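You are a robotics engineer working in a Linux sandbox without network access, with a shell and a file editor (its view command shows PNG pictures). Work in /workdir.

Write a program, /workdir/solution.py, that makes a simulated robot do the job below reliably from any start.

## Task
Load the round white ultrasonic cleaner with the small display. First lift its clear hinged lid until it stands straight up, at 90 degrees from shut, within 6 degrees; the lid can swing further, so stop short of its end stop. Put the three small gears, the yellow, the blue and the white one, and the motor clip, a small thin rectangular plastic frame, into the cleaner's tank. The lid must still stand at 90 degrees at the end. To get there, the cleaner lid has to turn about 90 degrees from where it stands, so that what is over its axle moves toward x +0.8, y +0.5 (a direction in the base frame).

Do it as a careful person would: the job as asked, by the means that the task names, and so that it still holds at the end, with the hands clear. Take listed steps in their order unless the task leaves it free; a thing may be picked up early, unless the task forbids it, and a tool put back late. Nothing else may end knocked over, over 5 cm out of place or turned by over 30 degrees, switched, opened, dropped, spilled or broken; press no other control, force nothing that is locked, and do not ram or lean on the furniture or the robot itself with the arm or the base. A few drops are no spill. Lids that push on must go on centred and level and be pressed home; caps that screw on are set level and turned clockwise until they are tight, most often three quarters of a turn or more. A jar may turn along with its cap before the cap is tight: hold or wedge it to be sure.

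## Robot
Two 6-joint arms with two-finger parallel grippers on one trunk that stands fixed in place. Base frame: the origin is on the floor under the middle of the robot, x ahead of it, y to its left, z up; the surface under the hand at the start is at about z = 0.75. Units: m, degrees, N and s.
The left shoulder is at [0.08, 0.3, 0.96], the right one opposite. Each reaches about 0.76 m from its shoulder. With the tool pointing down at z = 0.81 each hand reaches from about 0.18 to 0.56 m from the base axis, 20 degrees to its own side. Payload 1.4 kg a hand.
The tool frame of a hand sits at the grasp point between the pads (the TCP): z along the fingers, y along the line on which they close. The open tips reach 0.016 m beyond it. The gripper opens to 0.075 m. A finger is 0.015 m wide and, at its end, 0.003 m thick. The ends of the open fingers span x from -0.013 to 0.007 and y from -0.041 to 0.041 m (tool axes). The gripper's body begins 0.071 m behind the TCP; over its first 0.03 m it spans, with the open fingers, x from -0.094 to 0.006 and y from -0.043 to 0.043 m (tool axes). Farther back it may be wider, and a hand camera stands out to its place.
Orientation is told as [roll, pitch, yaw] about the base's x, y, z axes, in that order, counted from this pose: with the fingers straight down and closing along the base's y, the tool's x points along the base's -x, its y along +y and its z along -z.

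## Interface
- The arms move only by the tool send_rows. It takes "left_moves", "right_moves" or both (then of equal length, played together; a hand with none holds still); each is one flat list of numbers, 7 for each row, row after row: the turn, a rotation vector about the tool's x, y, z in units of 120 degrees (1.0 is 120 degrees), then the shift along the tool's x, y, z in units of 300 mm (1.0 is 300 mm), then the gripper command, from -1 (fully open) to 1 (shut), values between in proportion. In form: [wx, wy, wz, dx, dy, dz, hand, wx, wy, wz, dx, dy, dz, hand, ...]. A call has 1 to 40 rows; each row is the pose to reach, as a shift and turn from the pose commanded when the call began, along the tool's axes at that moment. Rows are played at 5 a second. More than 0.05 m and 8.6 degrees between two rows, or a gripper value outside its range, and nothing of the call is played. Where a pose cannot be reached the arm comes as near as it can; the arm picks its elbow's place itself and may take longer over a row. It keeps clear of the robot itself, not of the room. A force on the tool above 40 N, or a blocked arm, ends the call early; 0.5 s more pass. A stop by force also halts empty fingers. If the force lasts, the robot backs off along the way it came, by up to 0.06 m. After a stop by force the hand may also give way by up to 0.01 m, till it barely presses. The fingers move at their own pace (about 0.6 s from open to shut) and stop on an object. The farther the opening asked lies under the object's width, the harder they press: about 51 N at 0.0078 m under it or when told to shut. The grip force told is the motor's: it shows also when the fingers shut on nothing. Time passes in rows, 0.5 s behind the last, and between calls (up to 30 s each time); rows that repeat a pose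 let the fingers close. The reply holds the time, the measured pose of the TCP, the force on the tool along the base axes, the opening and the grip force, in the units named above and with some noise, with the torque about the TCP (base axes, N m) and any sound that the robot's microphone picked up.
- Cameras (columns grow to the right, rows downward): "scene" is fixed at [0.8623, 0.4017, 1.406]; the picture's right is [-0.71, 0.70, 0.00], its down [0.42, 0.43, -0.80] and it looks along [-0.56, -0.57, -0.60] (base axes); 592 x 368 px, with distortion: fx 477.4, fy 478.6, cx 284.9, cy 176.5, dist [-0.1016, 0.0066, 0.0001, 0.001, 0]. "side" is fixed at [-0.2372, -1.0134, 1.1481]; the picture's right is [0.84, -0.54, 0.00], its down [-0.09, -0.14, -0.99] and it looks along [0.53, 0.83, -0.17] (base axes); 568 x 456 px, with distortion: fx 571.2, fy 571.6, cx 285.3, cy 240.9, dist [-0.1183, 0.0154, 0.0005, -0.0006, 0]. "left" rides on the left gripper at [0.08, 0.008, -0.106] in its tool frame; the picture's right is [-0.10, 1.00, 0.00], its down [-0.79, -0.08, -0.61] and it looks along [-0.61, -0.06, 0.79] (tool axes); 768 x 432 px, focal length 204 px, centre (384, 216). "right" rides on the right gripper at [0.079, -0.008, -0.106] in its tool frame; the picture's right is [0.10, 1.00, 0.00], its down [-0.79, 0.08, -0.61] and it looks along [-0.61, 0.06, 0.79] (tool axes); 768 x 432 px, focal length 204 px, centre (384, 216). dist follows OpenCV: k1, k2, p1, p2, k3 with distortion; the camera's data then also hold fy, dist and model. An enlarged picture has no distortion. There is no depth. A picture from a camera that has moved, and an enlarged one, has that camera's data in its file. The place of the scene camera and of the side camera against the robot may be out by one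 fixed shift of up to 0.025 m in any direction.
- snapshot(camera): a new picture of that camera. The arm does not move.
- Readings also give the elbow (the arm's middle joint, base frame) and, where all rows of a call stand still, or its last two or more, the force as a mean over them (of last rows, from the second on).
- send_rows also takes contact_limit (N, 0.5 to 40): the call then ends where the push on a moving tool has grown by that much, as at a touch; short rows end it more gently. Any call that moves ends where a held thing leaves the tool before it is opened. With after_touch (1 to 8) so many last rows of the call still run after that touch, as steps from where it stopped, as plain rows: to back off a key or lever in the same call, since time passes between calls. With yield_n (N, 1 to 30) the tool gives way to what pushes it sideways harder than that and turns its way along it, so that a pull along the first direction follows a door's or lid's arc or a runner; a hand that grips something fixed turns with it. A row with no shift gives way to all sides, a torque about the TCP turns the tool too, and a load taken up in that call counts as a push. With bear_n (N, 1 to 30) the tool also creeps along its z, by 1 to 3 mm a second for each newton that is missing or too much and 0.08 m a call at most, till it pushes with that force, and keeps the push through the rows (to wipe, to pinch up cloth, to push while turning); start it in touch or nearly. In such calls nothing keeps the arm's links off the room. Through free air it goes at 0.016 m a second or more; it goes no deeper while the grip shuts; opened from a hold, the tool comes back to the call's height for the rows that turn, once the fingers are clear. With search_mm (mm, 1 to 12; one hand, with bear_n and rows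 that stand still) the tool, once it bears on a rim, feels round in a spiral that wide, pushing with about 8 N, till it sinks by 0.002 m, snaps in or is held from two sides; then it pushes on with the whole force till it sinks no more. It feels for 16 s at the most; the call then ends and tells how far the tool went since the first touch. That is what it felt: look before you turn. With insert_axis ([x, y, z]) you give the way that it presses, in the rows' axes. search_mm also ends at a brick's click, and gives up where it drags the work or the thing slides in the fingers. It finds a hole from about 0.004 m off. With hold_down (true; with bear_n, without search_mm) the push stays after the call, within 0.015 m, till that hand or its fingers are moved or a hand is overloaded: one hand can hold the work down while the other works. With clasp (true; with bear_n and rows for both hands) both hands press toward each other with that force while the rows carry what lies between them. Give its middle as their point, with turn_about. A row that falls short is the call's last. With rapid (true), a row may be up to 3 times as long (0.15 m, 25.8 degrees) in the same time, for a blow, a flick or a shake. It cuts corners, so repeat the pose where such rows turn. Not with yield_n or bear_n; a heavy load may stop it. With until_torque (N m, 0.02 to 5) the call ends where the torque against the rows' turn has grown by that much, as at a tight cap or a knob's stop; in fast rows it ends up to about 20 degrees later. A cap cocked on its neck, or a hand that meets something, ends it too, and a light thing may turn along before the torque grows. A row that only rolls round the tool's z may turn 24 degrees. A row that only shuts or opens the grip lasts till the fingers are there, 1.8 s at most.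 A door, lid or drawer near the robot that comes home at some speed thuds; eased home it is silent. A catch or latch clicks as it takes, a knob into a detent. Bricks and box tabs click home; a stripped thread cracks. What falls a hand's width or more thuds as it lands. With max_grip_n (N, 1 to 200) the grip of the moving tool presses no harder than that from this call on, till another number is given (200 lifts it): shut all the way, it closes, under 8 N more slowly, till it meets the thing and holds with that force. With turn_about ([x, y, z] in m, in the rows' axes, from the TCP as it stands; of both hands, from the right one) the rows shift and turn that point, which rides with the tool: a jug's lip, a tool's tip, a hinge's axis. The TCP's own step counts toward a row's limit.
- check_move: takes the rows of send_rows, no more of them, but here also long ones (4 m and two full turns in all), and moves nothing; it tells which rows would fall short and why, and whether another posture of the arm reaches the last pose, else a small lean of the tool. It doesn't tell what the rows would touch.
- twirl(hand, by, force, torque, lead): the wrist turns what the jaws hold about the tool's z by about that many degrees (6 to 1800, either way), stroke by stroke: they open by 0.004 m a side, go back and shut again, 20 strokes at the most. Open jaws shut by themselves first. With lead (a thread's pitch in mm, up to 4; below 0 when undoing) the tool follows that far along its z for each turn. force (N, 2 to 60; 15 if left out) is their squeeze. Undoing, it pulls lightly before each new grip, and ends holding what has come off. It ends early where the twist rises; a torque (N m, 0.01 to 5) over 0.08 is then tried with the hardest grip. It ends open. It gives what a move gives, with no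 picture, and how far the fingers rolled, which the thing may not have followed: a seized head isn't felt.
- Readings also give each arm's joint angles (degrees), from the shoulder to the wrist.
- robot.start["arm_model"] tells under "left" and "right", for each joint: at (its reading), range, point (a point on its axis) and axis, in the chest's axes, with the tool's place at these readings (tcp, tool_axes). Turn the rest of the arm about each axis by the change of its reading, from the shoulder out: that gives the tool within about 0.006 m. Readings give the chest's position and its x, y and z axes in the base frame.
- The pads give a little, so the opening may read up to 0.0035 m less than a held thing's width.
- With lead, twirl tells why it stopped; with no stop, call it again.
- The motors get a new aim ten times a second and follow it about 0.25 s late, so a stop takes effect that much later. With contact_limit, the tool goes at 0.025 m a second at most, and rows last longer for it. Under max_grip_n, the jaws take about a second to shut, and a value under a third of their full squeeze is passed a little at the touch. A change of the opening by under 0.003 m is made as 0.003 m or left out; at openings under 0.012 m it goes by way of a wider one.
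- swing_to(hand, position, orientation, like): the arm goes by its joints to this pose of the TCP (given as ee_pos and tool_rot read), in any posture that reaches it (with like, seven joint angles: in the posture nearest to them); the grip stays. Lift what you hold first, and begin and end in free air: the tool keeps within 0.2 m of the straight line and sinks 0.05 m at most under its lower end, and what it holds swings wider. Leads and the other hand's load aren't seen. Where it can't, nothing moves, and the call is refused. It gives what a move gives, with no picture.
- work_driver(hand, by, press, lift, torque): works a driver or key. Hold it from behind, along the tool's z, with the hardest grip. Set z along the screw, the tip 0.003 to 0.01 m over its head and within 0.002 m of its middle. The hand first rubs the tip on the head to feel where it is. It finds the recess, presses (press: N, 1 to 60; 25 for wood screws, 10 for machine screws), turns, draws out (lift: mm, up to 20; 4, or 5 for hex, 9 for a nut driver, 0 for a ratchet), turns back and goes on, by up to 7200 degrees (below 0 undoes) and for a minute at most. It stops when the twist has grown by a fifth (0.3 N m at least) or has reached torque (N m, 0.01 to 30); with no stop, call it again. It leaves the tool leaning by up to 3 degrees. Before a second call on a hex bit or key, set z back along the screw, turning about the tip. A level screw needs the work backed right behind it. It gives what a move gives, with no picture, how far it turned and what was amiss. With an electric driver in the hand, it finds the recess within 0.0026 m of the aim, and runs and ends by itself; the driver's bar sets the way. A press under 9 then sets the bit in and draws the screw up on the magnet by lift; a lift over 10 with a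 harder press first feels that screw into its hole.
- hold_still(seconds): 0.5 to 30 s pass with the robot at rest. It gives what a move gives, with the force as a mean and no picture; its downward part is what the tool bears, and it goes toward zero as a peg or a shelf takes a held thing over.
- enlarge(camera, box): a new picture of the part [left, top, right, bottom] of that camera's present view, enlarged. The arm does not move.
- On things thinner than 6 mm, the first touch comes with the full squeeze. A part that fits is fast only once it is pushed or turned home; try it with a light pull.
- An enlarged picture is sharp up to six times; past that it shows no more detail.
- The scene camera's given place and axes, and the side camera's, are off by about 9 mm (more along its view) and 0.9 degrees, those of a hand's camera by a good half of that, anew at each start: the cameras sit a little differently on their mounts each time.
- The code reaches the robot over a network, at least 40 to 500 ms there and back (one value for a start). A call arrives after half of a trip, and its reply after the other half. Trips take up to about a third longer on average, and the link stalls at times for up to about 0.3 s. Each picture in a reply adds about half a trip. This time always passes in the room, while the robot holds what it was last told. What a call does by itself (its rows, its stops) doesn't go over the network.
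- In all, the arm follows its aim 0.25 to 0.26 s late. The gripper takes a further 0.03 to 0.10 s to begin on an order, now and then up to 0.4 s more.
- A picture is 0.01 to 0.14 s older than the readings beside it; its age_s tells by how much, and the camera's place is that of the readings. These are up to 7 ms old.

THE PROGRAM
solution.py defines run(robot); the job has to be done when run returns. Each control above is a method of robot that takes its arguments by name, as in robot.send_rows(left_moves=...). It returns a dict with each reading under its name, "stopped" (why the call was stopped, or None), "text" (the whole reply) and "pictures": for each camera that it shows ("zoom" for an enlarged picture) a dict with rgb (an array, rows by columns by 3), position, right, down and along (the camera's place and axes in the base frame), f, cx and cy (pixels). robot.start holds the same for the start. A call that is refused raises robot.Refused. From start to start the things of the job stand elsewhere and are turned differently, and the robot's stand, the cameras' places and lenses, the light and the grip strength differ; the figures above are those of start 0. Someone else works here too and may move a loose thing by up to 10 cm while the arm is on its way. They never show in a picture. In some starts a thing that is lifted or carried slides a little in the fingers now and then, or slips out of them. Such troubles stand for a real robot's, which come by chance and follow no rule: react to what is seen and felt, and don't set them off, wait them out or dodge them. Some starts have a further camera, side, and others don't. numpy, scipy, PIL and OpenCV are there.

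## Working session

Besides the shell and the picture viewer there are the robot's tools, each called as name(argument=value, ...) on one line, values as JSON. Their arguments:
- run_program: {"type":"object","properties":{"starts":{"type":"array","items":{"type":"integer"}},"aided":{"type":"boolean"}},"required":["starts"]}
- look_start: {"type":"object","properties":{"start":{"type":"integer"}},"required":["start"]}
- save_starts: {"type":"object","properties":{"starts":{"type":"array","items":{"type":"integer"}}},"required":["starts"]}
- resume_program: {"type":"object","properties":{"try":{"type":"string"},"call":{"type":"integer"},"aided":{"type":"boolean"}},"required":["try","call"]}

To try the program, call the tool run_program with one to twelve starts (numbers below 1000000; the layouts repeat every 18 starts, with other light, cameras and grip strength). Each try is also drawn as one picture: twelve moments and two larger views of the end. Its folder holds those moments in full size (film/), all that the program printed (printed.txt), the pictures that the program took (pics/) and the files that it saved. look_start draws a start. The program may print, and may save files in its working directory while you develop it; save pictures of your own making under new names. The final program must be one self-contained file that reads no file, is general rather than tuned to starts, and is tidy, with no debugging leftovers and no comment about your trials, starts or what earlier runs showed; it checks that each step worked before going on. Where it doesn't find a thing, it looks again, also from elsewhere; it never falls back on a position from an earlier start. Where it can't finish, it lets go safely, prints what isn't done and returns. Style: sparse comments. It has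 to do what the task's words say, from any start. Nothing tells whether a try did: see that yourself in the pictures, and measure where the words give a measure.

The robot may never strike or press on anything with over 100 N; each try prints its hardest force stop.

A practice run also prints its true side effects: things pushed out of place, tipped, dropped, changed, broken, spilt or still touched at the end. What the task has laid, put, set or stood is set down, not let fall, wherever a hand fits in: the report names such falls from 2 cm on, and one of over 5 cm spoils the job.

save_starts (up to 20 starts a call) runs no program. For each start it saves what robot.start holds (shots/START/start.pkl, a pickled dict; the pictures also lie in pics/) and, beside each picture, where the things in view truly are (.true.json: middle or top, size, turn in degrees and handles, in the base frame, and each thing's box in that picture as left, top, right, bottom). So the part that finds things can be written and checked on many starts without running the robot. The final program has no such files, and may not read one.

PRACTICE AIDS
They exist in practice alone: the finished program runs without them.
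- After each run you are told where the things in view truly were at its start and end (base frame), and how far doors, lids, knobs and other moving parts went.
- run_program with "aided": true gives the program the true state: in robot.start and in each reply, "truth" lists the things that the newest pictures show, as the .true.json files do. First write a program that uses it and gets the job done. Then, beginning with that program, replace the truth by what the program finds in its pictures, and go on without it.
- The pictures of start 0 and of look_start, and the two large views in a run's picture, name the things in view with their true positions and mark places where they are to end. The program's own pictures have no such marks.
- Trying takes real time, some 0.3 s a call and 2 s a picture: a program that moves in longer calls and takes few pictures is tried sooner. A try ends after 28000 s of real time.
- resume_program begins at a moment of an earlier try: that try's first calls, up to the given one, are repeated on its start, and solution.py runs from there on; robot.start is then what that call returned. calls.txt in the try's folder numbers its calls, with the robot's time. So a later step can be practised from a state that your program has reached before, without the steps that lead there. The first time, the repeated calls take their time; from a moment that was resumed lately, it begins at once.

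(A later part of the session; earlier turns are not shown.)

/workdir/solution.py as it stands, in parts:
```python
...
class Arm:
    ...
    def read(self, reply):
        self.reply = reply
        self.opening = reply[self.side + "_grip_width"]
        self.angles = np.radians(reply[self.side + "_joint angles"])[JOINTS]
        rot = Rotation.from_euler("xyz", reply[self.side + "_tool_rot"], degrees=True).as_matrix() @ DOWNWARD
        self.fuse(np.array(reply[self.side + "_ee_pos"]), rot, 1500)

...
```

run_program(starts=[258,259,260,261,262,263])

```text
start 258: the program ran to its end; ended at 369 s after 146 calls; force stops 0; side effects: none; picture: runs/037_start258/film.png
truly, at the start (base frame, m): cleaner lid middle [0.474, 0.031, 0.842], turned to -0.0 degrees (shut 0.0, open 105.0); spur gear middle [0.542, -0.12, 0.753], turned 37.0 degrees; ultrasonic cleaner middle [0.457, 0.033, 0.794], turned -97.0 degrees; spur gear middle [0.563, -0.257, 0.753], turned 64.0 degrees; spur gear middle [0.487, -0.196, 0.753], turned 14.0 degrees; motor clip middle [0.361, -0.141, 0.753], turned 12.0 degrees; running chassis front left wheel middle [0.48, -0.292, 0.79], turned to 0.0 degrees (shut 0.0, open 360.0); sponge middle [0.371, -0.279, 0.762]; running chassis middle [0.527, -0.321, 0.791], turned 25.0 degrees; running chassis front right wheel middle [0.534, -0.267, 0.79], turned to 0.0 degrees (shut 0.0, open 360.0); running chassis rear left wheel middle [0.52, -0.377, 0.79], turned to 0.0 degrees (shut 0.0, open 360.0); running chassis drive gear middle [0.537, -0.342, 0.791], turned to 0.0 degrees (shut 0.0, open 360.0); pit stand middle [0.527, -0.322, 0.765], turned 25.0 degrees; running chassis rear right wheel middle [0.574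, -0.352, 0.79], turned to 0.0 degrees (shut 0.0, open 360.0); ultrasonic cleaner plug middle [0.583, 0.159, 0.793], turned -45.0 degrees; green screw tray middle [0.576, -0.477, 0.757], turned -42.0 degrees
truly, at the end (base frame, m): cleaner lid middle [0.545, 0.023, 0.91], turned to 90.9 degrees (shut 0.0, open 105.0); spur gear middle [0.492, 0.028, 0.787], turned 116.0 degrees; ultrasonic cleaner middle [0.457, 0.033, 0.794], turned -97.0 degrees; spur gear middle [0.488, 0.013, 0.787], turned 125.0 degrees; spur gear middle [0.473, 0.029, 0.787], turned 79.0 degrees; motor clip middle [0.493, 0.032, 0.789], turned -9.0 degrees; sponge middle [0.371, -0.279, 0.762]; running chassis front left wheel middle [0.48, -0.292, 0.79], turned to 0.0 degrees (shut 0.0, open 360.0); running chassis middle [0.527, -0.321, 0.791], turned 25.0 degrees; running chassis front right wheel middle [0.534, -0.267, 0.79], turned to 0.0 degrees (shut 0.0, open 360.0); running chassis rear left wheel middle [0.52, -0.377, 0.79], turned to 0.0 degrees (shut 0.0, open 360.0); running chassis drive gear middle [0.537, -0.342, 0.791], turned to 0.0 degrees (shut 0.0, open 360.0); pit stand middle [0.527, -0.322, 0.765], turned 25.0 degrees; running chassis rear right wheel middle [0.574, -0.352, 0.79], turned to 0.0 degrees (shut 0.0, open 360.0); ultrasonic cleaner plug middle [0.583, 0.159, 0.793], turned -45.0 degrees; green screw tray middle [0.576, -0.477, 0.757], turned -42.0 degrees
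truly, parts that move: cleaner lid turns from 0 (shut) to 105 (open) degrees: -0 at the start, -0 to 90.9 on the way, 90.9 at the end; running chassis front left wheel turns from 0 (shut) to 360 (open) degrees: 0 at the start, 0 to 0 on the way, 0 at the end; running chassis front right wheel turns from 0 (shut) to 360 (open) degrees: 0 at the start, 0 to 0 on the way, 0 at the end; running chassis rear left wheel turns from 0 (shut) to 360 (open) degrees: 0 at the start, 0 to 0 on the way, 0 at the end; running chassis drive gear turns from 0 (shut) to 360 (open) degrees: 0 at the start, 0 to 0 on the way, 0 at the end; running chassis rear right wheel turns from 0 (shut) to 360 (open) degrees: 0 at the start, 0 to 0 on the way, 0 at the end; car power switch slides from 0 (shut) to 8 (open) mm: 0 at the start, 0 to 0 on the way, 0 at the end; running chassis pinion gear turns from 0 (shut) to 360 (open) degrees: 0 at the start, 0 to 0 on the way, 0 at the end

start 259: the program ran to its end; ended at 382 s after 160 calls; force stops 0; side effects: none; picture: runs/037_start259/film.png
truly, at the start (base frame, m): cleaner lid middle [0.488, 0.081, 0.842], turned to -0.0 degrees (shut 0.0, open 105.0); spur gear middle [0.511, -0.167, 0.753], turned -25.0 degrees; ultrasonic cleaner middle [0.475, 0.069, 0.794], turned -49.0 degrees; spur gear middle [0.577, -0.098, 0.753], turned 75.0 degrees; spur gear middle [0.68, -0.189, 0.753], turned -82.0 degrees; motor clip middle [0.3, -0.2, 0.753], turned 129.0 degrees; sponge middle [0.407, -0.244, 0.762]; running chassis front left wheel middle [0.515, -0.256, 0.79], turned to 0.0 degrees (shut 0.0, open 360.0); car power switch middle [0.538, -0.279, 0.8], slid to 0.0 (shut 0.0, open 0.008); running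 chassis middle [0.562, -0.286, 0.791], turned 25.0 degrees; running chassis rear left wheel middle [0.555, -0.342, 0.79], turned to 0.0 degrees (shut 0.0, open 360.0); running chassis pinion gear middle [0.565, -0.319, 0.79], turned to 0.0 degrees (shut 0.0, open 360.0); running chassis drive gear middle [0.573, -0.306, 0.791], turned to 0.0 degrees (shut 0.0, open 360.0); pit stand middle [0.562, -0.286, 0.765], turned 25.0 degrees; running chassis front right wheel middle [0.569, -0.231, 0.79], turned to 0.0 degrees (shut 0.0, open 360.0); running chassis rear right wheel middle [0.609, -0.316, 0.79], turned to 0.0 degrees (shut 0.0, open 360.0)
truly, at the end (base frame, m): cleaner lid middle [0.541, 0.127, 0.91], turned to 90.4 degrees (shut 0.0, open 105.0); spur gear middle [0.496, 0.094, 0.787], turned 72.0 degrees; ultrasonic cleaner middle [0.475, 0.069, 0.794], turned -49.0 degrees; spur gear middle [0.508, 0.086, 0.789], turned -154.0 degrees; spur gear middle [0.479, 0.103, 0.787], turned 28.0 degrees; motor clip middle [0.51, 0.085, 0.788], turned 54.0 degrees; sponge middle [0.407, -0.244, 0.762]; running chassis front left wheel middle [0.515, -0.256, 0.79], turned to 0.0 degrees (shut 0.0, open 360.0); car power switch middle [0.538, -0.279, 0.8], slid to 0.0 (shut 0.0, open 0.008); running chassis middle [0.562, -0.286, 0.791], turned 25.0 degrees; running chassis rear left wheel middle [0.555, -0.342, 0.79], turned to 0.0 degrees (shut 0.0, open 360.0); running chassis pinion gear middle [0.565, -0.319, 0.79], turned to 0.0 degrees (shut 0.0, open 360.0); running chassis drive gear middle [0.573, -0.306, 0.791], turned to 0.0 degrees (shut 0.0, open 360.0); pit stand middle [0.562, -0.286, 0.765], turned 25.0 degrees; running chassis front right wheel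 middle [0.569, -0.231, 0.79], turned to 0.0 degrees (shut 0.0, open 360.0); running chassis rear right wheel middle [0.609, -0.316, 0.79], turned to 0.0 degrees (shut 0.0, open 360.0)
truly, parts that move: cleaner lid turns from 0 (shut) to 105 (open) degrees: -0 at the start, -0 to 90.4 on the way, 90.4 at the end; running chassis front left wheel turns from 0 (shut) to 360 (open) degrees: 0 at the start, 0 to 0 on the way, 0 at the end; car power switch slides from 0 (shut) to 8 (open) mm: 0 at the start, 0 to 0 on the way, 0 at the end; running chassis rear left wheel turns from 0 (shut) to 360 (open) degrees: 0 at the start, 0 to 0 on the way, 0 at the end; running chassis pinion gear turns from 0 (shut) to 360 (open) degrees: 0 at the start, 0 to 0 on the way, 0 at the end; running chassis drive gear turns from 0 (shut) to 360 (open) degrees: 0 at the start, 0 to 0 on the way, 0 at the end; running chassis front right wheel turns from 0 (shut) to 360 (open) degrees: 0 at the start, 0 to 0 on the way, 0 at the end; running chassis rear right wheel turns from 0 (shut) to 360 (open) degrees: 0 at the start, 0 to 0 on the way, 0 at the end

start 260: the program ran to its end; ended at 313 s after 142 calls; force stops 0; side effects: none; picture: runs/037_start260/film.png
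truly, at the start (base frame, m): cleaner lid middle [0.451, 0.02, 0.842], turned to -0.0 degrees (shut 0.0, open 105.0); spur gear middle [0.424, -0.185, 0.753], turned 42.0 degrees; ultrasonic cleaner middle [0.443, 0.004, 0.794], turned -30.0 degrees; spur gear middle [0.471, -0.24, 0.753], turned -34.0 degrees; spur gear middle [0.566, -0.301, 0.753], turned 165.0 degrees; motor clip middle [0.389, -0.231, 0.753], turned -91.0 degrees; running chassis front left wheel middle [0.445, -0.327, 0.79], turned to 0.0 degrees (shut 0.0, open 360.0); sponge middle [0.336, -0.315, 0.762]; running chassis front right wheel middle [0.499, -0.302, 0.79], turned to 0.0 degrees (shut 0.0, open 360.0); running chassis middle [0.491, -0.357, 0.791], turned 25.0 degrees; running chassis drive gear middle [0.502, -0.377, 0.791], turned to 0.0 degrees (shut 0.0, open 360.0); pit stand middle [0.491, -0.357, 0.765], turned 25.0 degrees; running chassis rear left wheel middle [0.484, -0.412, 0.79], turned to 0.0 degrees (shut 0.0, open 360.0); running chassis rear right wheel middle [0.538, -0.387, 0.79], turned to 0.0 degrees (shut 0.0, open 360.0); ultrasonic cleaner plug middle [0.548, 0.124, 0.793], turned -45.0 degrees; cleaner start button middle [0.431, -0.065, 0.786], slid to -0.0 (shut 0.0, open 0.002)
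truly, at the end (base frame, m): cleaner lid middle [0.485, 0.08, 0.91], turned to 89.5 degrees (shut 0.0, open 105.0); spur gear middle [0.476, 0.044, 0.787], turned 10.0 degrees; ultrasonic cleaner middle [0.443, 0.004, 0.794], turned -30.0 degrees; spur gear middle [0.458, 0.039, 0.787], turned -58.0 degrees; spur gear middle [0.473, 0.023, 0.787], turned 156.0 degrees; motor clip middle [0.464, 0.041, 0.789], turned -117.0 degrees; running chassis front left wheel middle [0.445, -0.327, 0.79], turned to 0.0 degrees (shut 0.0, open 360.0); car power switch middle [0.467, -0.35, 0.8], slid to 0.0 (shut 0.0, open 0.008); sponge middle [0.336, -0.315, 0.762]; running chassis front right wheel middle [0.499, -0.302, 0.79], turned to 0.0 degrees (shut 0.0, open 360.0); running chassis middle [0.491, -0.357, 0.791], turned 25.0 degrees; running chassis drive gear middle [0.502, -0.377, 0.791], turned to 0.0 degrees (shut 0.0, open 360.0); running chassis pinion gear middle [0.495, -0.39, 0.79], turned to 0.0 degrees (shut 0.0, open 360.0); pit stand middle [0.491, -0.357, 0.765], turned 25.0 degrees; running chassis rear left wheel middle [0.484, -0.412, 0.79], turned to 0.0 degrees (shut 0.0, open 360.0); running chassis rear right wheel middle [0.538, -0.387, 0.79], turned to 0.0 degrees (shut 0.0, open 360.0)
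truly, parts that move: cleaner lid turns from 0 (shut) to 105 (open) degrees: -0 at the start, -0 to 89.5 on the way, 89.5 at the end; running chassis front left wheel turns from 0 (shut) to 360 (open) degrees: 0 at the start, 0 to 0 on the way, 0 at the end; running chassis front right wheel turns from 0 (shut) to 360 (open) degrees: 0 at the start, 0 to 0 on the way, 0 at the end; running chassis drive gear turns from 0 (shut) to 360 (open) degrees: 0 at the start, 0 to 0 on the way, 0 at the end; running chassis rear left wheel turns from 0 (shut) to 360 (open) degrees: 0 at the start, 0 to 0 on the way, 0 at the end; running chassis rear right wheel turns from 0 (shut) to 360 (open) degrees: 0 at the start, 0 to 0 on the way, 0 at the end; cleaner start button slides from 0 (shut) to 2 (open) mm: -0 at the start, -0 to -0 on the way, -0 at the end; car power switch slides from 0 (shut) to 8 (open) mm: 0 at the start, 0 to 0 on the way, 0 at the end

start 261: the program ran to its end; ended at 338 s after 144 calls; force stops 0; side effects: none; picture: runs/037_start261/film.png
truly, at the start (base frame, m): cleaner lid middle [0.455, -0.009, 0.842], turned to -0.0 degrees (shut 0.0, open 105.0); spur gear middle [0.574, -0.144, 0.753], turned 173.0 degrees; ultrasonic cleaner middle [0.444, -0.023, 0.794], turned -37.0 degrees; spur gear middle [0.34, -0.206, 0.753], turned -24.0 degrees; spur gear middle [0.556, -0.202, 0.753], turned 109.0 degrees; motor clip middle [0.368, -0.161, 0.753], turned -15.0 degrees; running chassis front left wheel middle [0.48, -0.292, 0.79], turned to 0.0 degrees (shut 0.0, open 360.0); sponge middle [0.371, -0.279, 0.762]; car power switch middle [0.502, -0.314, 0.8], slid to 0.0 (shut 0.0, open 0.008); running chassis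 middle [0.527, -0.321, 0.791], turned 25.0 degrees; running chassis front right wheel middle [0.534, -0.267, 0.79], turned to 0.0 degrees (shut 0.0, open 360.0); running chassis pinion gear middle [0.53, -0.355, 0.79], turned to 0.0 degrees (shut 0.0, open 360.0); running chassis rear left wheel middle [0.52, -0.377, 0.79], turned to 0.0 degrees (shut 0.0, open 360.0); running chassis drive gear middle [0.537, -0.342, 0.791], turned to 0.0 degrees (shut 0.0, open 360.0); pit stand middle [0.527, -0.322, 0.765], turned 25.0 degrees; running chassis rear right wheel middle [0.574, -0.352, 0.79], turned to 0.0 degrees (shut 0.0, open 360.0)
truly, at the end (base frame, m): cleaner lid middle [0.498, 0.047, 0.91], turned to 90.5 degrees (shut 0.0, open 105.0); spur gear middle [0.463, 0.006, 0.787], turned 148.0 degrees; ultrasonic cleaner middle [0.444, -0.023, 0.794], turned -37.0 degrees; spur gear middle [0.451, 0.022, 0.787], turned -68.0 degrees; spur gear middle [0.476, -0.008, 0.787], turned 77.0 degrees; motor clip middle [0.465, 0.011, 0.79], turned 47.0 degrees; running chassis front left wheel middle [0.48, -0.292, 0.79], turned to 0.0 degrees (shut 0.0, open 360.0); sponge middle [0.371, -0.279, 0.762]; car power switch middle [0.502, -0.314, 0.8], slid to 0.0 (shut 0.0, open 0.008); running chassis middle [0.527, -0.321, 0.791], turned 25.0 degrees; running chassis front right wheel middle [0.534, -0.267, 0.79], turned to 0.0 degrees (shut 0.0, open 360.0); running chassis pinion gear middle [0.53, -0.355, 0.79], turned to 0.0 degrees (shut 0.0, open 360.0); running chassis rear left wheel middle [0.52, -0.377, 0.79], turned to 0.0 degrees (shut 0.0, open 360.0); running chassis drive gear middle [0.537, -0.342, 0.791], turned to 0.0 degrees (shut 0.0, open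 360.0); pit stand middle [0.527, -0.322, 0.765], turned 25.0 degrees; running chassis rear right wheel middle [0.574, -0.352, 0.79], turned to 0.0 degrees (shut 0.0, open 360.0)
truly, parts that move: cleaner lid turns from 0 (shut) to 105 (open) degrees: -0 at the start, -0 to 90.5 on the way, 90.5 at the end; running chassis front left wheel turns from 0 (shut) to 360 (open) degrees: 0 at the start, 0 to 0 on the way, 0 at the end; car power switch slides from 0 (shut) to 8 (open) mm: 0 at the start, 0 to 0 on the way, 0 at the end; running chassis front right wheel turns from 0 (shut) to 360 (open) degrees: 0 at the start, 0 to 0 on the way, 0 at the end; running chassis pinion gear turns from 0 (shut) to 360 (open) degrees: 0 at the start, 0 to 0 on the way, 0 at the end; running chassis rear left wheel turns from 0 (shut) to 360 (open) degrees: 0 at the start, 0 to 0 on the way, 0 at the end; running chassis drive gear turns from 0 (shut) to 360 (open) degrees: 0 at the start, 0 to 0 on the way, 0 at the end; running chassis rear right wheel turns from 0 (shut) to 360 (open) degrees: 0 at the start, 0 to 0 on the way, 0 at the end

start 262: the program ran to its end; ended at 376 s after 146 calls; force stops 0; side effects: none; picture: runs/037_start262/film.png
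truly, at the start (base frame, m): cleaner lid middle [0.45, 0.035, 0.842], turned to -0.0 degrees (shut 0.0, open 105.0); spur gear middle [0.421, -0.163, 0.753], turned -146.0 degrees; ultrasonic cleaner middle [0.433, 0.033, 0.794], turned -82.0 degrees; spur gear middle [0.394, -0.223, 0.753], turned -170.0 degrees; spur gear middle [0.701, -0.179, 0.753], turned -88.0 degrees; motor clip middle [0.296, -0.136, 0.753], turned -165.0 degrees; running chassis front left wheel middle [0.48, -0.292, 0.79], turned to 0.0 degrees (shut 0.0, open 360.0); sponge middle [0.371, -0.279, 0.762]; car power switch middle [0.502, -0.314, 0.8], slid to 0.0 (shut 0.0, open 0.008); running chassis middle [0.527, -0.321, 0.791], turned 25.0 degrees; running chassis front right wheel middle [0.534, -0.267, 0.79], turned to 0.0 degrees (shut 0.0, open 360.0); running chassis pinion gear middle [0.53, -0.355, 0.79], turned to 0.0 degrees (shut 0.0, open 360.0); running chassis rear left wheel middle [0.52, -0.377, 0.79], turned to 0.0 degrees (shut 0.0, open 360.0); running chassis drive gear middle [0.537, -0.342, 0.791], turned to 0.0 degrees (shut 0.0, open 360.0); pit stand middle [0.527, -0.322, 0.765], turned 25.0 degrees; running chassis rear right wheel middle [0.574, -0.352, 0.79], turned to 0.0 degrees (shut 0.0, open 360.0)
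truly, at the end (base frame, m): cleaner lid middle [0.518, 0.045, 0.91], turned to 89.0 degrees (shut 0.0, open 105.0); spur gear middle [0.469, 0.029, 0.787], turned -78.0 degrees; ultrasonic cleaner middle [0.433, 0.033, 0.794], turned -82.0 degrees; spur gear middle [0.479, 0.051, 0.787], turned -89.0 degrees; spur gear middle [0.457, 0.044, 0.787], turned 40.0 degrees; motor clip middle [0.46, 0.037, 0.789], turned -174.0 degrees; sponge middle [0.371, -0.279, 0.762]; running chassis front left wheel middle [0.48, -0.292, 0.79], turned to 0.0 degrees (shut 0.0, open 360.0); car power switch middle [0.502, -0.314, 0.8], slid to 0.0 (shut 0.0, open 0.008); running chassis middle [0.527, -0.321, 0.791], turned 25.0 degrees; running chassis front right wheel middle [0.534, -0.267, 0.79], turned to 0.0 degrees (shut 0.0, open 360.0); running chassis pinion gear middle [0.53, -0.355, 0.79], turned to 0.0 degrees (shut 0.0, open 360.0); running chassis rear left wheel middle [0.52, -0.377, 0.79], turned to 0.0 degrees (shut 0.0, open 360.0); running chassis drive gear middle [0.537, -0.342, 0.791], turned to 0.0 degrees (shut 0.0, open 360.0); pit stand middle [0.527, -0.322, 0.765], turned 25.0 degrees; running chassis rear right wheel middle [0.574, -0.352, 0.79], turned to 0.0 degrees (shut 0.0, open 360.0)
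truly, parts that move: cleaner lid turns from 0 (shut) to 105 (open) degrees: -0 at the start, -0 to 89 on the way, 89 at the end; running chassis front left wheel turns from 0 (shut) to 360 (open) degrees: 0 at the start, 0 to 0 on the way, 0 at the end; car power switch slides from 0 (shut) to 8 (open) mm: 0 at the start, 0 to 0 on the way, 0 at the end; running chassis front right wheel turns from 0 (shut) to 360 (open) degrees: 0 at the start, 0 to 0 on the way, 0 at the end; running chassis pinion gear turns from 0 (shut) to 360 (open) degrees: 0 at the start, 0 to 0 on the way, 0 at the end; running chassis rear left wheel turns from 0 (shut) to 360 (open) degrees: 0 at the start, 0 to 0 on the way, 0 at the end; running chassis drive gear turns from 0 (shut) to 360 (open) degrees: 0 at the start, 0 to 0 on the way, 0 at the end; running chassis rear right wheel turns from 0 (shut) to 360 (open) degrees: 0 at the start, 0 to 0 on the way, 0 at the end

start 263: the program ran to its end; ended at 358 s after 132 calls; force stops 0; side effects: none; picture: runs/037_start263/film.png
truly, at the start (base frame, m): cleaner lid middle [0.478, 0.112, 0.842], turned to -0.0 degrees (shut 0.0, open 105.0); spur gear middle [0.571, -0.075, 0.753], turned 18.0 degrees; ultrasonic cleaner middle [0.469, 0.097, 0.794], turned -34.0 degrees; spur gear middle [0.479, -0.158, 0.753], turned -1.0 degrees; spur gear middle [0.532, -0.21, 0.753], turned -111.0 degrees; motor clip middle [0.324, -0.126, 0.753], turned -26.0 degrees; sponge middle [0.407, -0.244, 0.762]; running chassis front left wheel middle [0.515, -0.256, 0.79], turned to 0.0 degrees (shut 0.0, open 360.0); car power switch middle [0.538, -0.279, 0.8], slid to 0.0 (shut 0.0, open 0.008); running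 chassis rear left wheel middle [0.555, -0.342, 0.79], turned to 0.0 degrees (shut 0.0, open 360.0); running chassis middle [0.562, -0.286, 0.791], turned 25.0 degrees; running chassis drive gear middle [0.573, -0.306, 0.791], turned to 0.0 degrees (shut 0.0, open 360.0); pit stand middle [0.562, -0.286, 0.765], turned 25.0 degrees; running chassis front right wheel middle [0.569, -0.231, 0.79], turned to 0.0 degrees (shut 0.0, open 360.0); ultrasonic cleaner cord middle [0.557, 0.175, 0.777]; running chassis rear right wheel middle [0.609, -0.316, 0.79], turned to 0.0 degrees (shut 0.0, open 360.0)
truly, at the end (base frame, m): cleaner lid middle [0.518, 0.171, 0.91], turned to 91.2 degrees (shut 0.0, open 105.0); spur gear middle [0.484, 0.127, 0.787], turned 40.0 degrees; ultrasonic cleaner middle [0.469, 0.097, 0.794], turned -34.0 degrees; spur gear middle [0.506, 0.134, 0.787], turned -35.0 degrees; spur gear middle [0.487, 0.151, 0.787], turned -169.0 degrees; motor clip middle [0.486, 0.121, 0.788], turned -33.0 degrees; sponge middle [0.407, -0.244, 0.762]; running chassis front left wheel middle [0.515, -0.256, 0.79], turned to 0.0 degrees (shut 0.0, open 360.0); car power switch middle [0.538, -0.279, 0.8], slid to 0.0 (shut 0.0, open 0.008); running chassis rear left wheel middle [0.555, -0.342, 0.79], turned to 0.0 degrees (shut 0.0, open 360.0); running chassis middle [0.562, -0.286, 0.791], turned 25.0 degrees; running chassis drive gear middle [0.573, -0.306, 0.791], turned to 0.0 degrees (shut 0.0, open 360.0); pit stand middle [0.562, -0.286, 0.765], turned 25.0 degrees; running chassis front right wheel middle [0.569, -0.231, 0.79], turned to 0.0 degrees (shut 0.0, open 360.0); ultrasonic cleaner cord middle [0.557, 0.175, 0.777]; running chassis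 rear right wheel middle [0.609, -0.316, 0.79], turned to 0.0 degrees (shut 0.0, open 360.0)
truly, parts that move: cleaner lid turns from 0 (shut) to 105 (open) degrees: -0 at the start, -0 to 91.2 on the way, 91.2 at the end; running chassis front left wheel turns from 0 (shut) to 360 (open) degrees: 0 at the start, 0 to 0 on the way, 0 at the end; car power switch slides from 0 (shut) to 8 (open) mm: 0 at the start, 0 to 0 on the way, 0 at the end; running chassis rear left wheel turns from 0 (shut) to 360 (open) degrees: 0 at the start, 0 to 0 on the way, 0 at the end; running chassis drive gear turns from 0 (shut) to 360 (open) degrees: 0 at the start, 0 to 0 on the way, 0 at the end; running chassis front right wheel turns from 0 (shut) to 360 (open) degrees: 0 at the start, 0 to 0 on the way, 0 at the end; running chassis rear right wheel turns from 0 (shut) to 360 (open) degrees: 0 at the start, 0 to 0 on the way, 0 at the end; running chassis pinion gear turns from 0 (shut) to 360 (open) degrees: 0 at the start, 0 to 0 on the way, 0 at the end
```

run_program(starts=[264,265,266,267,268,269])

```text
start 264: the program ran to its end; ended at 417 s after 160 calls; force stops 0; side effects: none; picture: runs/038_start264/film.png
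truly, at the start (base frame, m): cleaner lid middle [0.49, 0.003, 0.842], turned to -0.0 degrees (shut 0.0, open 105.0); spur gear middle [0.629, -0.261, 0.753], turned 53.0 degrees; ultrasonic cleaner middle [0.483, -0.014, 0.794], turned -23.0 degrees; spur gear middle [0.532, -0.144, 0.753], turned 23.0 degrees; spur gear middle [0.746, -0.22, 0.753], turned 1.0 degrees; motor clip middle [0.437, -0.202, 0.753], turned 82.0 degrees; sponge middle [0.407, -0.315, 0.762]; running chassis front left wheel middle [0.515, -0.327, 0.79], turned to 0.0 degrees (shut 0.0, open 360.0); running chassis middle [0.562, -0.357, 0.791], turned 25.0 degrees; running chassis front right wheel middle [0.569, -0.302, 0.79], turned to 0.0 degrees (shut 0.0, open 360.0); pit stand middle [0.562, -0.357, 0.765], turned 25.0 degrees; running chassis drive gear middle [0.573, -0.377, 0.791], turned to 0.0 degrees (shut 0.0, open 360.0); running chassis rear left wheel middle [0.555, -0.412, 0.79], turned to 0.0 degrees (shut 0.0, open 360.0); running chassis rear right wheel middle [0.609, -0.387, 0.79], turned to 0.0 degrees (shut 0.0, open 360.0); cleaner start button middle [0.48, -0.084, 0.786], slid to -0.0 (shut 0.0, open 0.002); ultrasonic cleaner cord middle [0.554, 0.092, 0.777]
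truly, at the end (base frame, m): cleaner lid middle [0.518, 0.07, 0.91], turned to 92.6 degrees (shut 0.0, open 105.0); spur gear middle [0.488, 0.022, 0.787], turned 30.0 degrees; ultrasonic cleaner middle [0.483, -0.014, 0.794], turned -23.0 degrees; spur gear middle [0.499, 0.009, 0.787], turned -31.0 degrees; spur gear middle [0.518, 0.016, 0.787], turned -12.0 degrees; motor clip middle [0.491, 0.016, 0.788], turned 66.0 degrees; sponge middle [0.407, -0.315, 0.762]; running chassis front left wheel middle [0.515, -0.327, 0.79], turned to 0.0 degrees (shut 0.0, open 360.0); running chassis middle [0.562, -0.357, 0.791], turned 25.0 degrees; running chassis front right wheel middle [0.569, -0.302, 0.79], turned to 0.0 degrees (shut 0.0, open 360.0); pit stand middle [0.562, -0.357, 0.765], turned 25.0 degrees; running chassis drive gear middle [0.573, -0.377, 0.791], turned to 0.0 degrees (shut 0.0, open 360.0); running chassis rear left wheel middle [0.555, -0.412, 0.79], turned to 0.0 degrees (shut 0.0, open 360.0); cleaner start button middle [0.48, -0.084, 0.786], slid to -0.0 (shut 0.0, open 0.002); running chassis rear right wheel middle [0.609, -0.387, 0.79], turned to 0.0 degrees (shut 0.0, open 360.0); ultrasonic cleaner cord middle [0.554, 0.092, 0.777]
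truly, parts that move: cleaner lid turns from 0 (shut) to 105 (open) degrees: -0 at the start, -0 to 92.6 on the way, 92.6 at the end; running chassis front left wheel turns from 0 (shut) to 360 (open) degrees: 0 at the start, 0 to 0 on the way, 0 at the end; running chassis front right wheel turns from 0 (shut) to 360 (open) degrees: 0 at the start, 0 to 0 on the way, 0 at the end; running chassis drive gear turns from 0 (shut) to 360 (open) degrees: 0 at the start, 0 to 0 on the way, 0 at the end; running chassis rear left wheel turns from 0 (shut) to 360 (open) degrees: 0 at the start, 0 to 0 on the way, 0 at the end; running chassis rear right wheel turns from 0 (shut) to 360 (open) degrees: 0 at the start, 0 to 0 on the way, 0 at the end; cleaner start button slides from 0 (shut) to 2 (open) mm: -0 at the start, -0 to -0 on the way, -0 at the end; car power switch slides from 0 (shut) to 8 (open) mm: 0 at the start, 0 to 0 on the way, 0 at the end

start 265: the program ran to its end; ended at 323 s after 133 calls; force stops 0; side effects: none; picture: runs/038_start265/film.png
truly, at the start (base frame, m): cleaner lid middle [0.459, 0.068, 0.842], turned to -0.0 degrees (shut 0.0, open 105.0); spur gear middle [0.544, -0.107, 0.753], turned -70.0 degrees; ultrasonic cleaner middle [0.449, 0.054, 0.794], turned -36.0 degrees; spur gear middle [0.359, -0.124, 0.753], turned 22.0 degrees; spur gear middle [0.593, -0.211, 0.753], turned -114.0 degrees; motor clip middle [0.311, -0.232, 0.753], turned 152.0 degrees; running chassis front left wheel middle [0.48, -0.292, 0.79], turned to 0.0 degrees (shut 0.0, open 360.0); sponge middle [0.371, -0.279, 0.762]; car power switch middle [0.502, -0.314, 0.8], slid to 0.0 (shut 0.0, open 0.008); running chassis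 middle [0.527, -0.321, 0.791], turned 25.0 degrees; running chassis front right wheel middle [0.534, -0.267, 0.79], turned to 0.0 degrees (shut 0.0, open 360.0); running chassis pinion gear middle [0.53, -0.355, 0.79], turned to 0.0 degrees (shut 0.0, open 360.0); running chassis rear left wheel middle [0.52, -0.377, 0.79], turned to 0.0 degrees (shut 0.0, open 360.0); running chassis drive gear middle [0.537, -0.342, 0.791], turned to 0.0 degrees (shut 0.0, open 360.0); pit stand middle [0.527, -0.322, 0.765], turned 25.0 degrees; running chassis rear right wheel middle [0.574, -0.352, 0.79], turned to 0.0 degrees (shut 0.0, open 360.0)
truly, at the end (base frame, m): cleaner lid middle [0.501, 0.127, 0.91], turned to 91.3 degrees (shut 0.0, open 105.0); spur gear middle [0.47, 0.084, 0.787], turned -128.0 degrees; ultrasonic cleaner middle [0.449, 0.054, 0.794], turned -36.0 degrees; spur gear middle [0.485, 0.067, 0.787], turned -19.0 degrees; spur gear middle [0.456, 0.091, 0.789], turned -144.0 degrees; motor clip middle [0.482, 0.074, 0.787], turned 68.0 degrees; running chassis front left wheel middle [0.48, -0.292, 0.79], turned to 0.0 degrees (shut 0.0, open 360.0); sponge middle [0.371, -0.279, 0.762]; car power switch middle [0.502, -0.314, 0.8], slid to 0.0 (shut 0.0, open 0.008); running chassis middle [0.527, -0.321, 0.791], turned 25.0 degrees; running chassis front right wheel middle [0.534, -0.267, 0.79], turned to 0.0 degrees (shut 0.0, open 360.0); running chassis pinion gear middle [0.53, -0.355, 0.79], turned to 0.0 degrees (shut 0.0, open 360.0); running chassis rear left wheel middle [0.52, -0.377, 0.79], turned to 0.0 degrees (shut 0.0, open 360.0); running chassis drive gear middle [0.537, -0.342, 0.791], turned to 0.0 degrees (shut 0.0, open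 360.0); pit stand middle [0.527, -0.322, 0.765], turned 25.0 degrees; running chassis rear right wheel middle [0.574, -0.352, 0.79], turned to 0.0 degrees (shut 0.0, open 360.0)
truly, parts that move: cleaner lid turns from 0 (shut) to 105 (open) degrees: -0 at the start, -0 to 91.3 on the way, 91.3 at the end; running chassis front left wheel turns from 0 (shut) to 360 (open) degrees: 0 at the start, 0 to 0 on the way, 0 at the end; car power switch slides from 0 (shut) to 8 (open) mm: 0 at the start, 0 to 0 on the way, 0 at the end; running chassis front right wheel turns from 0 (shut) to 360 (open) degrees: 0 at the start, 0 to 0 on the way, 0 at the end; running chassis pinion gear turns from 0 (shut) to 360 (open) degrees: 0 at the start, 0 to 0 on the way, 0 at the end; running chassis rear left wheel turns from 0 (shut) to 360 (open) degrees: 0 at the start, 0 to 0 on the way, 0 at the end; running chassis drive gear turns from 0 (shut) to 360 (open) degrees: 0 at the start, 0 to 0 on the way, 0 at the end; running chassis rear right wheel turns from 0 (shut) to 360 (open) degrees: 0 at the start, 0 to 0 on the way, 0 at the end

start 266: the program ran to its end; ended at 501 s after 183 calls; force stops 0; side effects: none; picture: runs/038_start266/film.png
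truly, at the start (base frame, m): cleaner lid middle [0.512, -0.133, 0.842], turned to -0.0 degrees (shut 0.0, open 105.0); spur gear middle [0.462, -0.04, 0.753], turned 124.0 degrees; ultrasonic cleaner middle [0.53, -0.133, 0.794], turned 87.0 degrees; spur gear middle [0.594, 0.1, 0.753], turned -141.0 degrees; spur gear middle [0.523, 0.002, 0.753], turned -49.0 degrees; motor clip middle [0.662, -0.028, 0.753], turned 10.0 degrees; size one-point-seven hex bit middle [0.42, 0.345, 0.767], turned -157.0 degrees; size two hex bit middle [0.43, 0.349, 0.767], turned -157.0 degrees; size two-point-four hex bit middle [0.439, 0.353, 0.767], turned -157.0 degrees; size six star bit middle [0.408, 0.373, 0.767], turned -157.0 degrees; size two-point-eight hex bit middle [0.449, 0.357, 0.767], turned -157.0 degrees; size eight star bit middle [0.418, 0.377, 0.767], turned -157.0 degrees; size ten star bit middle [0.427, 0.381, 0.767], turned -157.0 degrees; size fifteen star bit middle [0.437, 0.385, 0.767], turned -157.0 degrees; size two flat bit middle [0.396, 0.401, 0.767], turned -157.0 degrees; size two-point-four flat bit middle [0.406, 0.405, 0.767], turned -157.0 degrees
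truly, at the end (base frame, m): cleaner lid middle [0.44, -0.129, 0.91], turned to 91.3 degrees (shut 0.0, open 105.0); spur gear middle [0.514, -0.146, 0.787], turned 111.0 degrees; ultrasonic cleaner middle [0.53, -0.133, 0.794], turned 87.0 degrees; spur gear middle [0.516, -0.111, 0.787], turned -101.0 degrees; spur gear middle [0.501, -0.126, 0.787], turned 9.0 degrees; motor clip middle [0.524, -0.124, 0.789], turned 34.0 degrees; size one-point-seven hex bit middle [0.42, 0.345, 0.767], turned -157.0 degrees; size two hex bit middle [0.43, 0.349, 0.767], turned -157.0 degrees; size two-point-four hex bit middle [0.439, 0.353, 0.767], turned -157.0 degrees; size six star bit middle [0.408, 0.373, 0.767], turned -157.0 degrees; size two-point-eight hex bit middle [0.449, 0.357, 0.767], turned -157.0 degrees; size eight star bit middle [0.418, 0.377, 0.767], turned -157.0 degrees; size ten star bit middle [0.427, 0.381, 0.767], turned -157.0 degrees; size fifteen star bit middle [0.437, 0.385, 0.767], turned -157.0 degrees; size two flat bit middle [0.396, 0.401, 0.767], turned -157.0 degrees; size two-point-four flat bit middle [0.406, 0.405, 0.767], turned -157.0 degrees
truly, parts that move: cleaner lid turns from 0 (shut) to 105 (open) degrees: -0 at the start, -0 to 91.3 on the way, 91.3 at the end; cleaner start button slides from 0 (shut) to 2 (open) mm: -0 at the start, -0 to -0 on the way, -0 at the end; running chassis front right wheel turns from 0 (shut) to 360 (open) degrees: 0 at the start, 0 to 0 on the way, 0 at the end; running chassis left steering knuckle turns from -20 (shut) to 20 (open) degrees: -0 at the start, -0 to -0 on the way, -0 at the end; running chassis front left wheel turns from 0 (shut) to 360 (open) degrees: 0 at the start, 0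 to 0 on the way, 0 at the end; car power switch slides from 0 (shut) to 8 (open) mm: 0 at the start, 0 to 0 on the way, 0 at the end

start 267: the program ran to its end; ended at 319 s after 135 calls; force stops 0; side effects: none; picture: runs/038_start267/film.png
truly, at the start (base frame, m): cleaner lid middle [0.417, 0.045, 0.842], turned to -0.0 degrees (shut 0.0, open 105.0); spur gear middle [0.404, -0.214, 0.753], turned -168.0 degrees; ultrasonic cleaner middle [0.406, 0.032, 0.794], turned -41.0 degrees; spur gear middle [0.388, -0.275, 0.753], turned 22.0 degrees; spur gear middle [0.535, -0.154, 0.753], turned -167.0 degrees; motor clip middle [0.244, -0.19, 0.753], turned -93.0 degrees; car power switch middle [0.432, -0.314, 0.8], slid to 0.0 (shut 0.0, open 0.008); running chassis front left wheel middle [0.409, -0.292, 0.79], turned to 0.0 degrees (shut 0.0, open 360.0); running chassis middle [0.456, -0.321, 0.791], turned 25.0 degrees; running chassis front right wheel middle [0.463, -0.267, 0.79], turned to 0.0 degrees (shut 0.0, open 360.0); running chassis drive gear middle [0.466, -0.342, 0.791], turned to 0.0 degrees (shut 0.0, open 360.0); running chassis rear left wheel middle [0.449, -0.377, 0.79], turned to 0.0 degrees (shut 0.0, open 360.0); pit stand middle [0.456, -0.322, 0.765], turned 25.0 degrees; running chassis rear right wheel middle [0.503, -0.352, 0.79], turned to 0.0 degrees (shut 0.0, open 360.0); sponge middle [0.301, -0.279, 0.762]; ultrasonic cleaner plug middle [0.513, 0.159, 0.793], turned -45.0 degrees
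truly, at the end (base frame, m): cleaner lid middle [0.464, 0.1, 0.91], turned to 91.4 degrees (shut 0.0, open 105.0); spur gear middle [0.427, 0.063, 0.787], turned 150.0 degrees; ultrasonic cleaner middle [0.406, 0.032, 0.794], turned -41.0 degrees; spur gear middle [0.41, 0.063, 0.787], turned 165.0 degrees; spur gear middle [0.448, 0.055, 0.787], turned -58.0 degrees; motor clip middle [0.423, 0.062, 0.789], turned -125.0 degrees; car power switch middle [0.432, -0.314, 0.8], slid to 0.0 (shut 0.0, open 0.008); running chassis front left wheel middle [0.409, -0.292, 0.79], turned to 0.0 degrees (shut 0.0, open 360.0); running chassis middle [0.456, -0.321, 0.791], turned 25.0 degrees; running chassis front right wheel middle [0.463, -0.267, 0.79], turned to 0.0 degrees (shut 0.0, open 360.0); running chassis drive gear middle [0.466, -0.342, 0.791], turned to 0.0 degrees (shut 0.0, open 360.0); running chassis pinion gear middle [0.459, -0.355, 0.79], turned to 0.0 degrees (shut 0.0, open 360.0); running chassis rear left wheel middle [0.449, -0.377, 0.79], turned to 0.0 degrees (shut 0.0, open 360.0); pit stand middle [0.456, -0.322, 0.765], turned 25.0 degrees; running chassis rear right wheel middle [0.503, -0.352, 0.79], turned to 0.0 degrees (shut 0.0, open 360.0); sponge middle [0.301, -0.279, 0.762]
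truly, parts that move: cleaner lid turns from 0 (shut) to 105 (open) degrees: -0 at the start, -0 to 91.4 on the way, 91.4 at the end; car power switch slides from 0 (shut) to 8 (open) mm: 0 at the start, 0 to 0 on the way, 0 at the end; running chassis front left wheel turns from 0 (shut) to 360 (open) degrees: 0 at the start, 0 to 0 on the way, 0 at the end; running chassis front right wheel turns from 0 (shut) to 360 (open) degrees: 0 at the start, 0 to 0 on the way, 0 at the end; running chassis drive gear turns from 0 (shut) to 360 (open) degrees: 0 at the start, 0 to 0 on the way, 0 at the end; running chassis rear left wheel turns from 0 (shut) to 360 (open) degrees: 0 at the start, 0 to 0 on the way, 0 at the end; running chassis rear right wheel turns from 0 (shut) to 360 (open) degrees: 0 at the start, 0 to 0 on the way, 0 at the end; running chassis pinion gear turns from 0 (shut) to 360 (open) degrees: 0 at the start, 0 to 0 on the way, 0 at the end

start 268: the program ran to its end; ended at 435 s after 163 calls; force stops 0; side effects: none; picture: runs/038_start268/film.png
truly, at the start (base frame, m): cleaner lid middle [0.476, 0.029, 0.842], turned to -0.0 degrees (shut 0.0, open 105.0); spur gear middle [0.544, -0.214, 0.753], turned -16.0 degrees; ultrasonic cleaner middle [0.468, 0.013, 0.794], turned -27.0 degrees; spur gear middle [0.529, -0.102, 0.753], turned -51.0 degrees; spur gear middle [0.711, -0.193, 0.753], turned -71.0 degrees; motor clip middle [0.349, -0.237, 0.753], turned 14.0 degrees; sponge middle [0.407, -0.315, 0.762]; running chassis front left wheel middle [0.515, -0.327, 0.79], turned to 0.0 degrees (shut 0.0, open 360.0); car power switch middle [0.538, -0.35, 0.8], slid to 0.0 (shut 0.0, open 0.008); running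 chassis middle [0.562, -0.357, 0.791], turned 25.0 degrees; running chassis front right wheel middle [0.569, -0.302, 0.79], turned to 0.0 degrees (shut 0.0, open 360.0); running chassis drive gear middle [0.573, -0.377, 0.791], turned to 0.0 degrees (shut 0.0, open 360.0); pit stand middle [0.562, -0.357, 0.765], turned 25.0 degrees; running chassis rear left wheel middle [0.555, -0.412, 0.79], turned to 0.0 degrees (shut 0.0, open 360.0); running chassis rear right wheel middle [0.609, -0.387, 0.79], turned to 0.0 degrees (shut 0.0, open 360.0); ultrasonic cleaner cord middle [0.551, 0.103, 0.779]
truly, at the end (base frame, m): cleaner lid middle [0.509, 0.092, 0.91], turned to 90.8 degrees (shut 0.0, open 105.0); spur gear middle [0.481, 0.048, 0.787], turned -48.0 degrees; ultrasonic cleaner middle [0.468, 0.013, 0.794], turned -27.0 degrees; spur gear middle [0.495, 0.017, 0.787], turned -108.0 degrees; spur gear middle [0.499, 0.051, 0.787], turned -49.0 degrees; motor clip middle [0.489, 0.051, 0.787], turned 71.0 degrees; sponge middle [0.407, -0.315, 0.762]; running chassis front left wheel middle [0.515, -0.327, 0.79], turned to 0.0 degrees (shut 0.0, open 360.0); car power switch middle [0.538, -0.35, 0.8], slid to 0.0 (shut 0.0, open 0.008); running chassis middle [0.562, -0.357, 0.791], turned 25.0 degrees; running chassis front right wheel middle [0.569, -0.302, 0.79], turned to 0.0 degrees (shut 0.0, open 360.0); pit stand middle [0.562, -0.357, 0.765], turned 25.0 degrees; running chassis drive gear middle [0.573, -0.377, 0.791], turned to 0.0 degrees (shut 0.0, open 360.0); running chassis rear left wheel middle [0.555, -0.412, 0.79], turned to 0.0 degrees (shut 0.0, open 360.0); running chassis rear right wheel middle [0.609, -0.387, 0.79], turned to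 0.0 degrees (shut 0.0, open 360.0); cleaner start button middle [0.459, -0.057, 0.786], slid to -0.0 (shut 0.0, open 0.002)
truly, parts that move: cleaner lid turns from 0 (shut) to 105 (open) degrees: -0 at the start, -0 to 90.8 on the way, 90.8 at the end; running chassis front left wheel turns from 0 (shut) to 360 (open) degrees: 0 at the start, 0 to 0 on the way, 0 at the end; car power switch slides from 0 (shut) to 8 (open) mm: 0 at the start, 0 to 0 on the way, 0 at the end; running chassis front right wheel turns from 0 (shut) to 360 (open) degrees: 0 at the start, 0 to 0 on the way, 0 at the end; running chassis drive gear turns from 0 (shut) to 360 (open) degrees: 0 at the start, 0 to 0 on the way, 0 at the end; running chassis rear left wheel turns from 0 (shut) to 360 (open) degrees: 0 at the start, 0 to 0 on the way, 0 at the end; running chassis rear right wheel turns from 0 (shut) to 360 (open) degrees: 0 at the start, 0 to 0 on the way, 0 at the end; cleaner start button slides from 0 (shut) to 2 (open) mm: -0 at the start, -0 to -0 on the way, -0 at the end

start 269: the program ran to its end; ended at 373 s after 159 calls; force stops 0; side effects: none; picture: runs/038_start269/film.png
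truly, at the start (base frame, m): cleaner lid middle [0.456, -0.019, 0.842], turned to -0.0 degrees (shut 0.0, open 105.0); spur gear middle [0.652, -0.246, 0.753], turned -48.0 degrees; ultrasonic cleaner middle [0.444, -0.032, 0.794], turned -42.0 degrees; spur gear middle [0.57, -0.099, 0.753], turned -86.0 degrees; spur gear middle [0.525, -0.179, 0.753], turned -80.0 degrees; motor clip middle [0.392, -0.207, 0.753], turned 45.0 degrees; sponge middle [0.407, -0.315, 0.762]; running chassis front left wheel middle [0.515, -0.327, 0.79], turned to 0.0 degrees (shut 0.0, open 360.0); car power switch middle [0.538, -0.35, 0.8], slid to 0.0 (shut 0.0, open 0.008); running chassis middle [0.562, -0.357, 0.791], turned 25.0 degrees; running chassis front right wheel middle [0.569, -0.302, 0.79], turned to 0.0 degrees (shut 0.0, open 360.0); running chassis pinion gear middle [0.565, -0.39, 0.79], turned to 0.0 degrees (shut 0.0, open 360.0); running chassis drive gear middle [0.573, -0.377, 0.791], turned to 0.0 degrees (shut 0.0, open 360.0); pit stand middle [0.562, -0.357, 0.765], turned 25.0 degrees; running chassis rear left wheel middle [0.555, -0.412, 0.79], turned to 0.0 degrees (shut 0.0, open 360.0); cleaner start button middle [0.417, -0.097, 0.786], slid to -0.0 (shut 0.0, open 0.002)
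truly, at the end (base frame, m): cleaner lid middle [0.504, 0.033, 0.91], turned to 90.0 degrees (shut 0.0, open 105.0); spur gear middle [0.465, -0.001, 0.787], turned -77.0 degrees; ultrasonic cleaner middle [0.444, -0.032, 0.794], turned -42.0 degrees; spur gear middle [0.459, -0.027, 0.787], turned -127.0 degrees; spur gear middle [0.486, -0.013, 0.787], turned 36.0 degrees; motor clip middle [0.475, -0.003, 0.789], turned -147.0 degrees; sponge middle [0.407, -0.315, 0.762]; running chassis front left wheel middle [0.515, -0.327, 0.79], turned to 0.0 degrees (shut 0.0, open 360.0); car power switch middle [0.538, -0.35, 0.8], slid to 0.0 (shut 0.0, open 0.008); running chassis middle [0.562, -0.357, 0.791], turned 25.0 degrees; running chassis front right wheel middle [0.569, -0.302, 0.79], turned to 0.0 degrees (shut 0.0, open 360.0); running chassis pinion gear middle [0.565, -0.39, 0.79], turned to 0.0 degrees (shut 0.0, open 360.0); pit stand middle [0.562, -0.357, 0.765], turned 25.0 degrees; running chassis drive gear middle [0.573, -0.377, 0.791], turned to 0.0 degrees (shut 0.0, open 360.0); running chassis rear left wheel middle [0.555, -0.412, 0.79], turned to 0.0 degrees (shut 0.0, open 360.0); cleaner start button middle [0.417, -0.097, 0.786], slid to -0.0 (shut 0.0, open 0.002)
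truly, parts that move: cleaner lid turns from 0 (shut) to 105 (open) degrees: -0 at the start, -0 to 90 on the way, 90 at the end; running chassis front left wheel turns from 0 (shut) to 360 (open) degrees: 0 at the start, 0 to 0 on the way, 0 at the end; car power switch slides from 0 (shut) to 8 (open) mm: 0 at the start, 0 to 0 on the way, 0 at the end; running chassis front right wheel turns from 0 (shut) to 360 (open) degrees: 0 at the start, 0 to 0 on the way, 0 at the end; running chassis pinion gear turns from 0 (shut) to 360 (open) degrees: 0 at the start, 0 to 0 on the way, 0 at the end; running chassis drive gear turns from 0 (shut) to 360 (open) degrees: 0 at the start, 0 to 0 on the way, 0 at the end; running chassis rear left wheel turns from 0 (shut) to 360 (open) degrees: 0 at the start, 0 to 0 on the way, 0 at the end; cleaner start button slides from 0 (shut) to 2 (open) mm: -0 at the start, -0 to -0 on the way, -0 at the end
```

```bash
cd /workdir && cmp solution.py runs/038_start269/solution.py && echo same; python3 - <<'E'
import glob
for d in sorted(glob.glob('runs/03[78]_*')):
    L=[l.split() for l in open(d+'/calls.txt') if l[0].isdigit()]
    s=''.join({'send_rows':'m','enlarge':'e','swing_to':'S'}.get(l[3],'?') for l in L)
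    print(d[-3:],repr(open(d+'/printed.txt').read()),s[26:])
E
```

```text
same
258 '' mmmmmmmmmmemeemmeemmmmmmmmmemmmmmmeemeemeemeemmeemmmmmmmemmmmmmeeemeemmeemmmmmmmmmemmmmmmeemeemmeemmmmmmmemmmmmmmmeeemem
259 '' mmmmmmmmmmemeemmeemmmmmmmemmmmmmeemeemmeemmmmmmmmmmmmmmemeemmeemmmmmmmmmeemmmmmmeeemeemmeemmmmmmmemmmmmmeemeemmeemmmmmmmmmemmmmmmeemem
260 '' mmmmmmmmmemeemmeemmmmmmmmmemmmmmmeemeemmeemmmmmmmmmemmmmmmeemeemmeemmmmmmmmmmmemmmmmmeemeemmeemmmmmmmmmemmmmmmeemeem
261 '' mmmmmmmmmmeemeeemmeemmmmmmmemmmmmmeemeemmeemmmmmmmmmemmmmmmeemeemmeemmmmmmmmmemmmmmmeemeemmeemmmmmmmeemmmmmmeeemeemeem
262 '' mmmmmmmmmemeemmeemmmmmmmemmmmmmeemeemmeemmmmmmmemmmmmmeemeemeemmmmmmmmemeemmeemmmmmmmemmmmmmeemeemmeemmmmmmmemmmmmmeemem
263 '' mmmmmmmmemeemmeemmmmmmmemmmmmmeemeemmeemmmmmmmemmmmmmeemeemmeemmmmmmmemmmmmmeemeemmeemmmmmmmmmemmmmmmeemem
264 '' mmmmmmmmmmemeemmeemmmmmmmmmmmemmmmmmeemeemmeemmemeemmeemmmmmmmemmmmmmeemeemeemmmmmmmmmemmmmmmeemeemmeemmmmmmmmmemmmmmmeeemememmmmmmmem
265 '' mmmmmmmmmemeemmeemmmmmmmemmmmmmeemeemmeemmmmmmmemmmmmmeemeeemmeemmmmmmmemmmmmmeemeeemmeemmmmmmmemmmmmmeemem
266 '' mmmmmmmmememeemmeemmmmmmmemmmmmmeemeemeemmmmmmmmmemmmmmmeemeemmeemmmmmmmemmmmmmeemeemeemmmmmmmmmmemeemeemeemmeemmmmmmmmememeemeemeemeemmmmmmmmmemmmmmmmmeemem
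267 '' mmmmmmmmmmemeemmeemmmmmmmemmmmmmeemeemeemmmmmmmemmmmmmeemeemmeemmmmmmmeemmmmmmeeemeemmeemmmmmmmemmmmmmeememem
268 '' emmmmmmmmmmmmmmmeemeemmeemmmmmmmemmmmmmeemeemmeemmmmmmmmmmmemmmmmmeemeemeemmmmmmmmmmemeemeemmmmmmmemmmmmmeeemeemmeemmmmmmmemmmmmmeememeem
269 '' mmmmmmmmmmmemeemeemmeemmmmmmmmemeemmeemmmmmmmmmemmmmmmeemeemeemmmmmmmemmmmmmeemeemmeemmmmmmmeemmmmmmeemeemmeemmmmmmmmmeemmmmmmeememem
```

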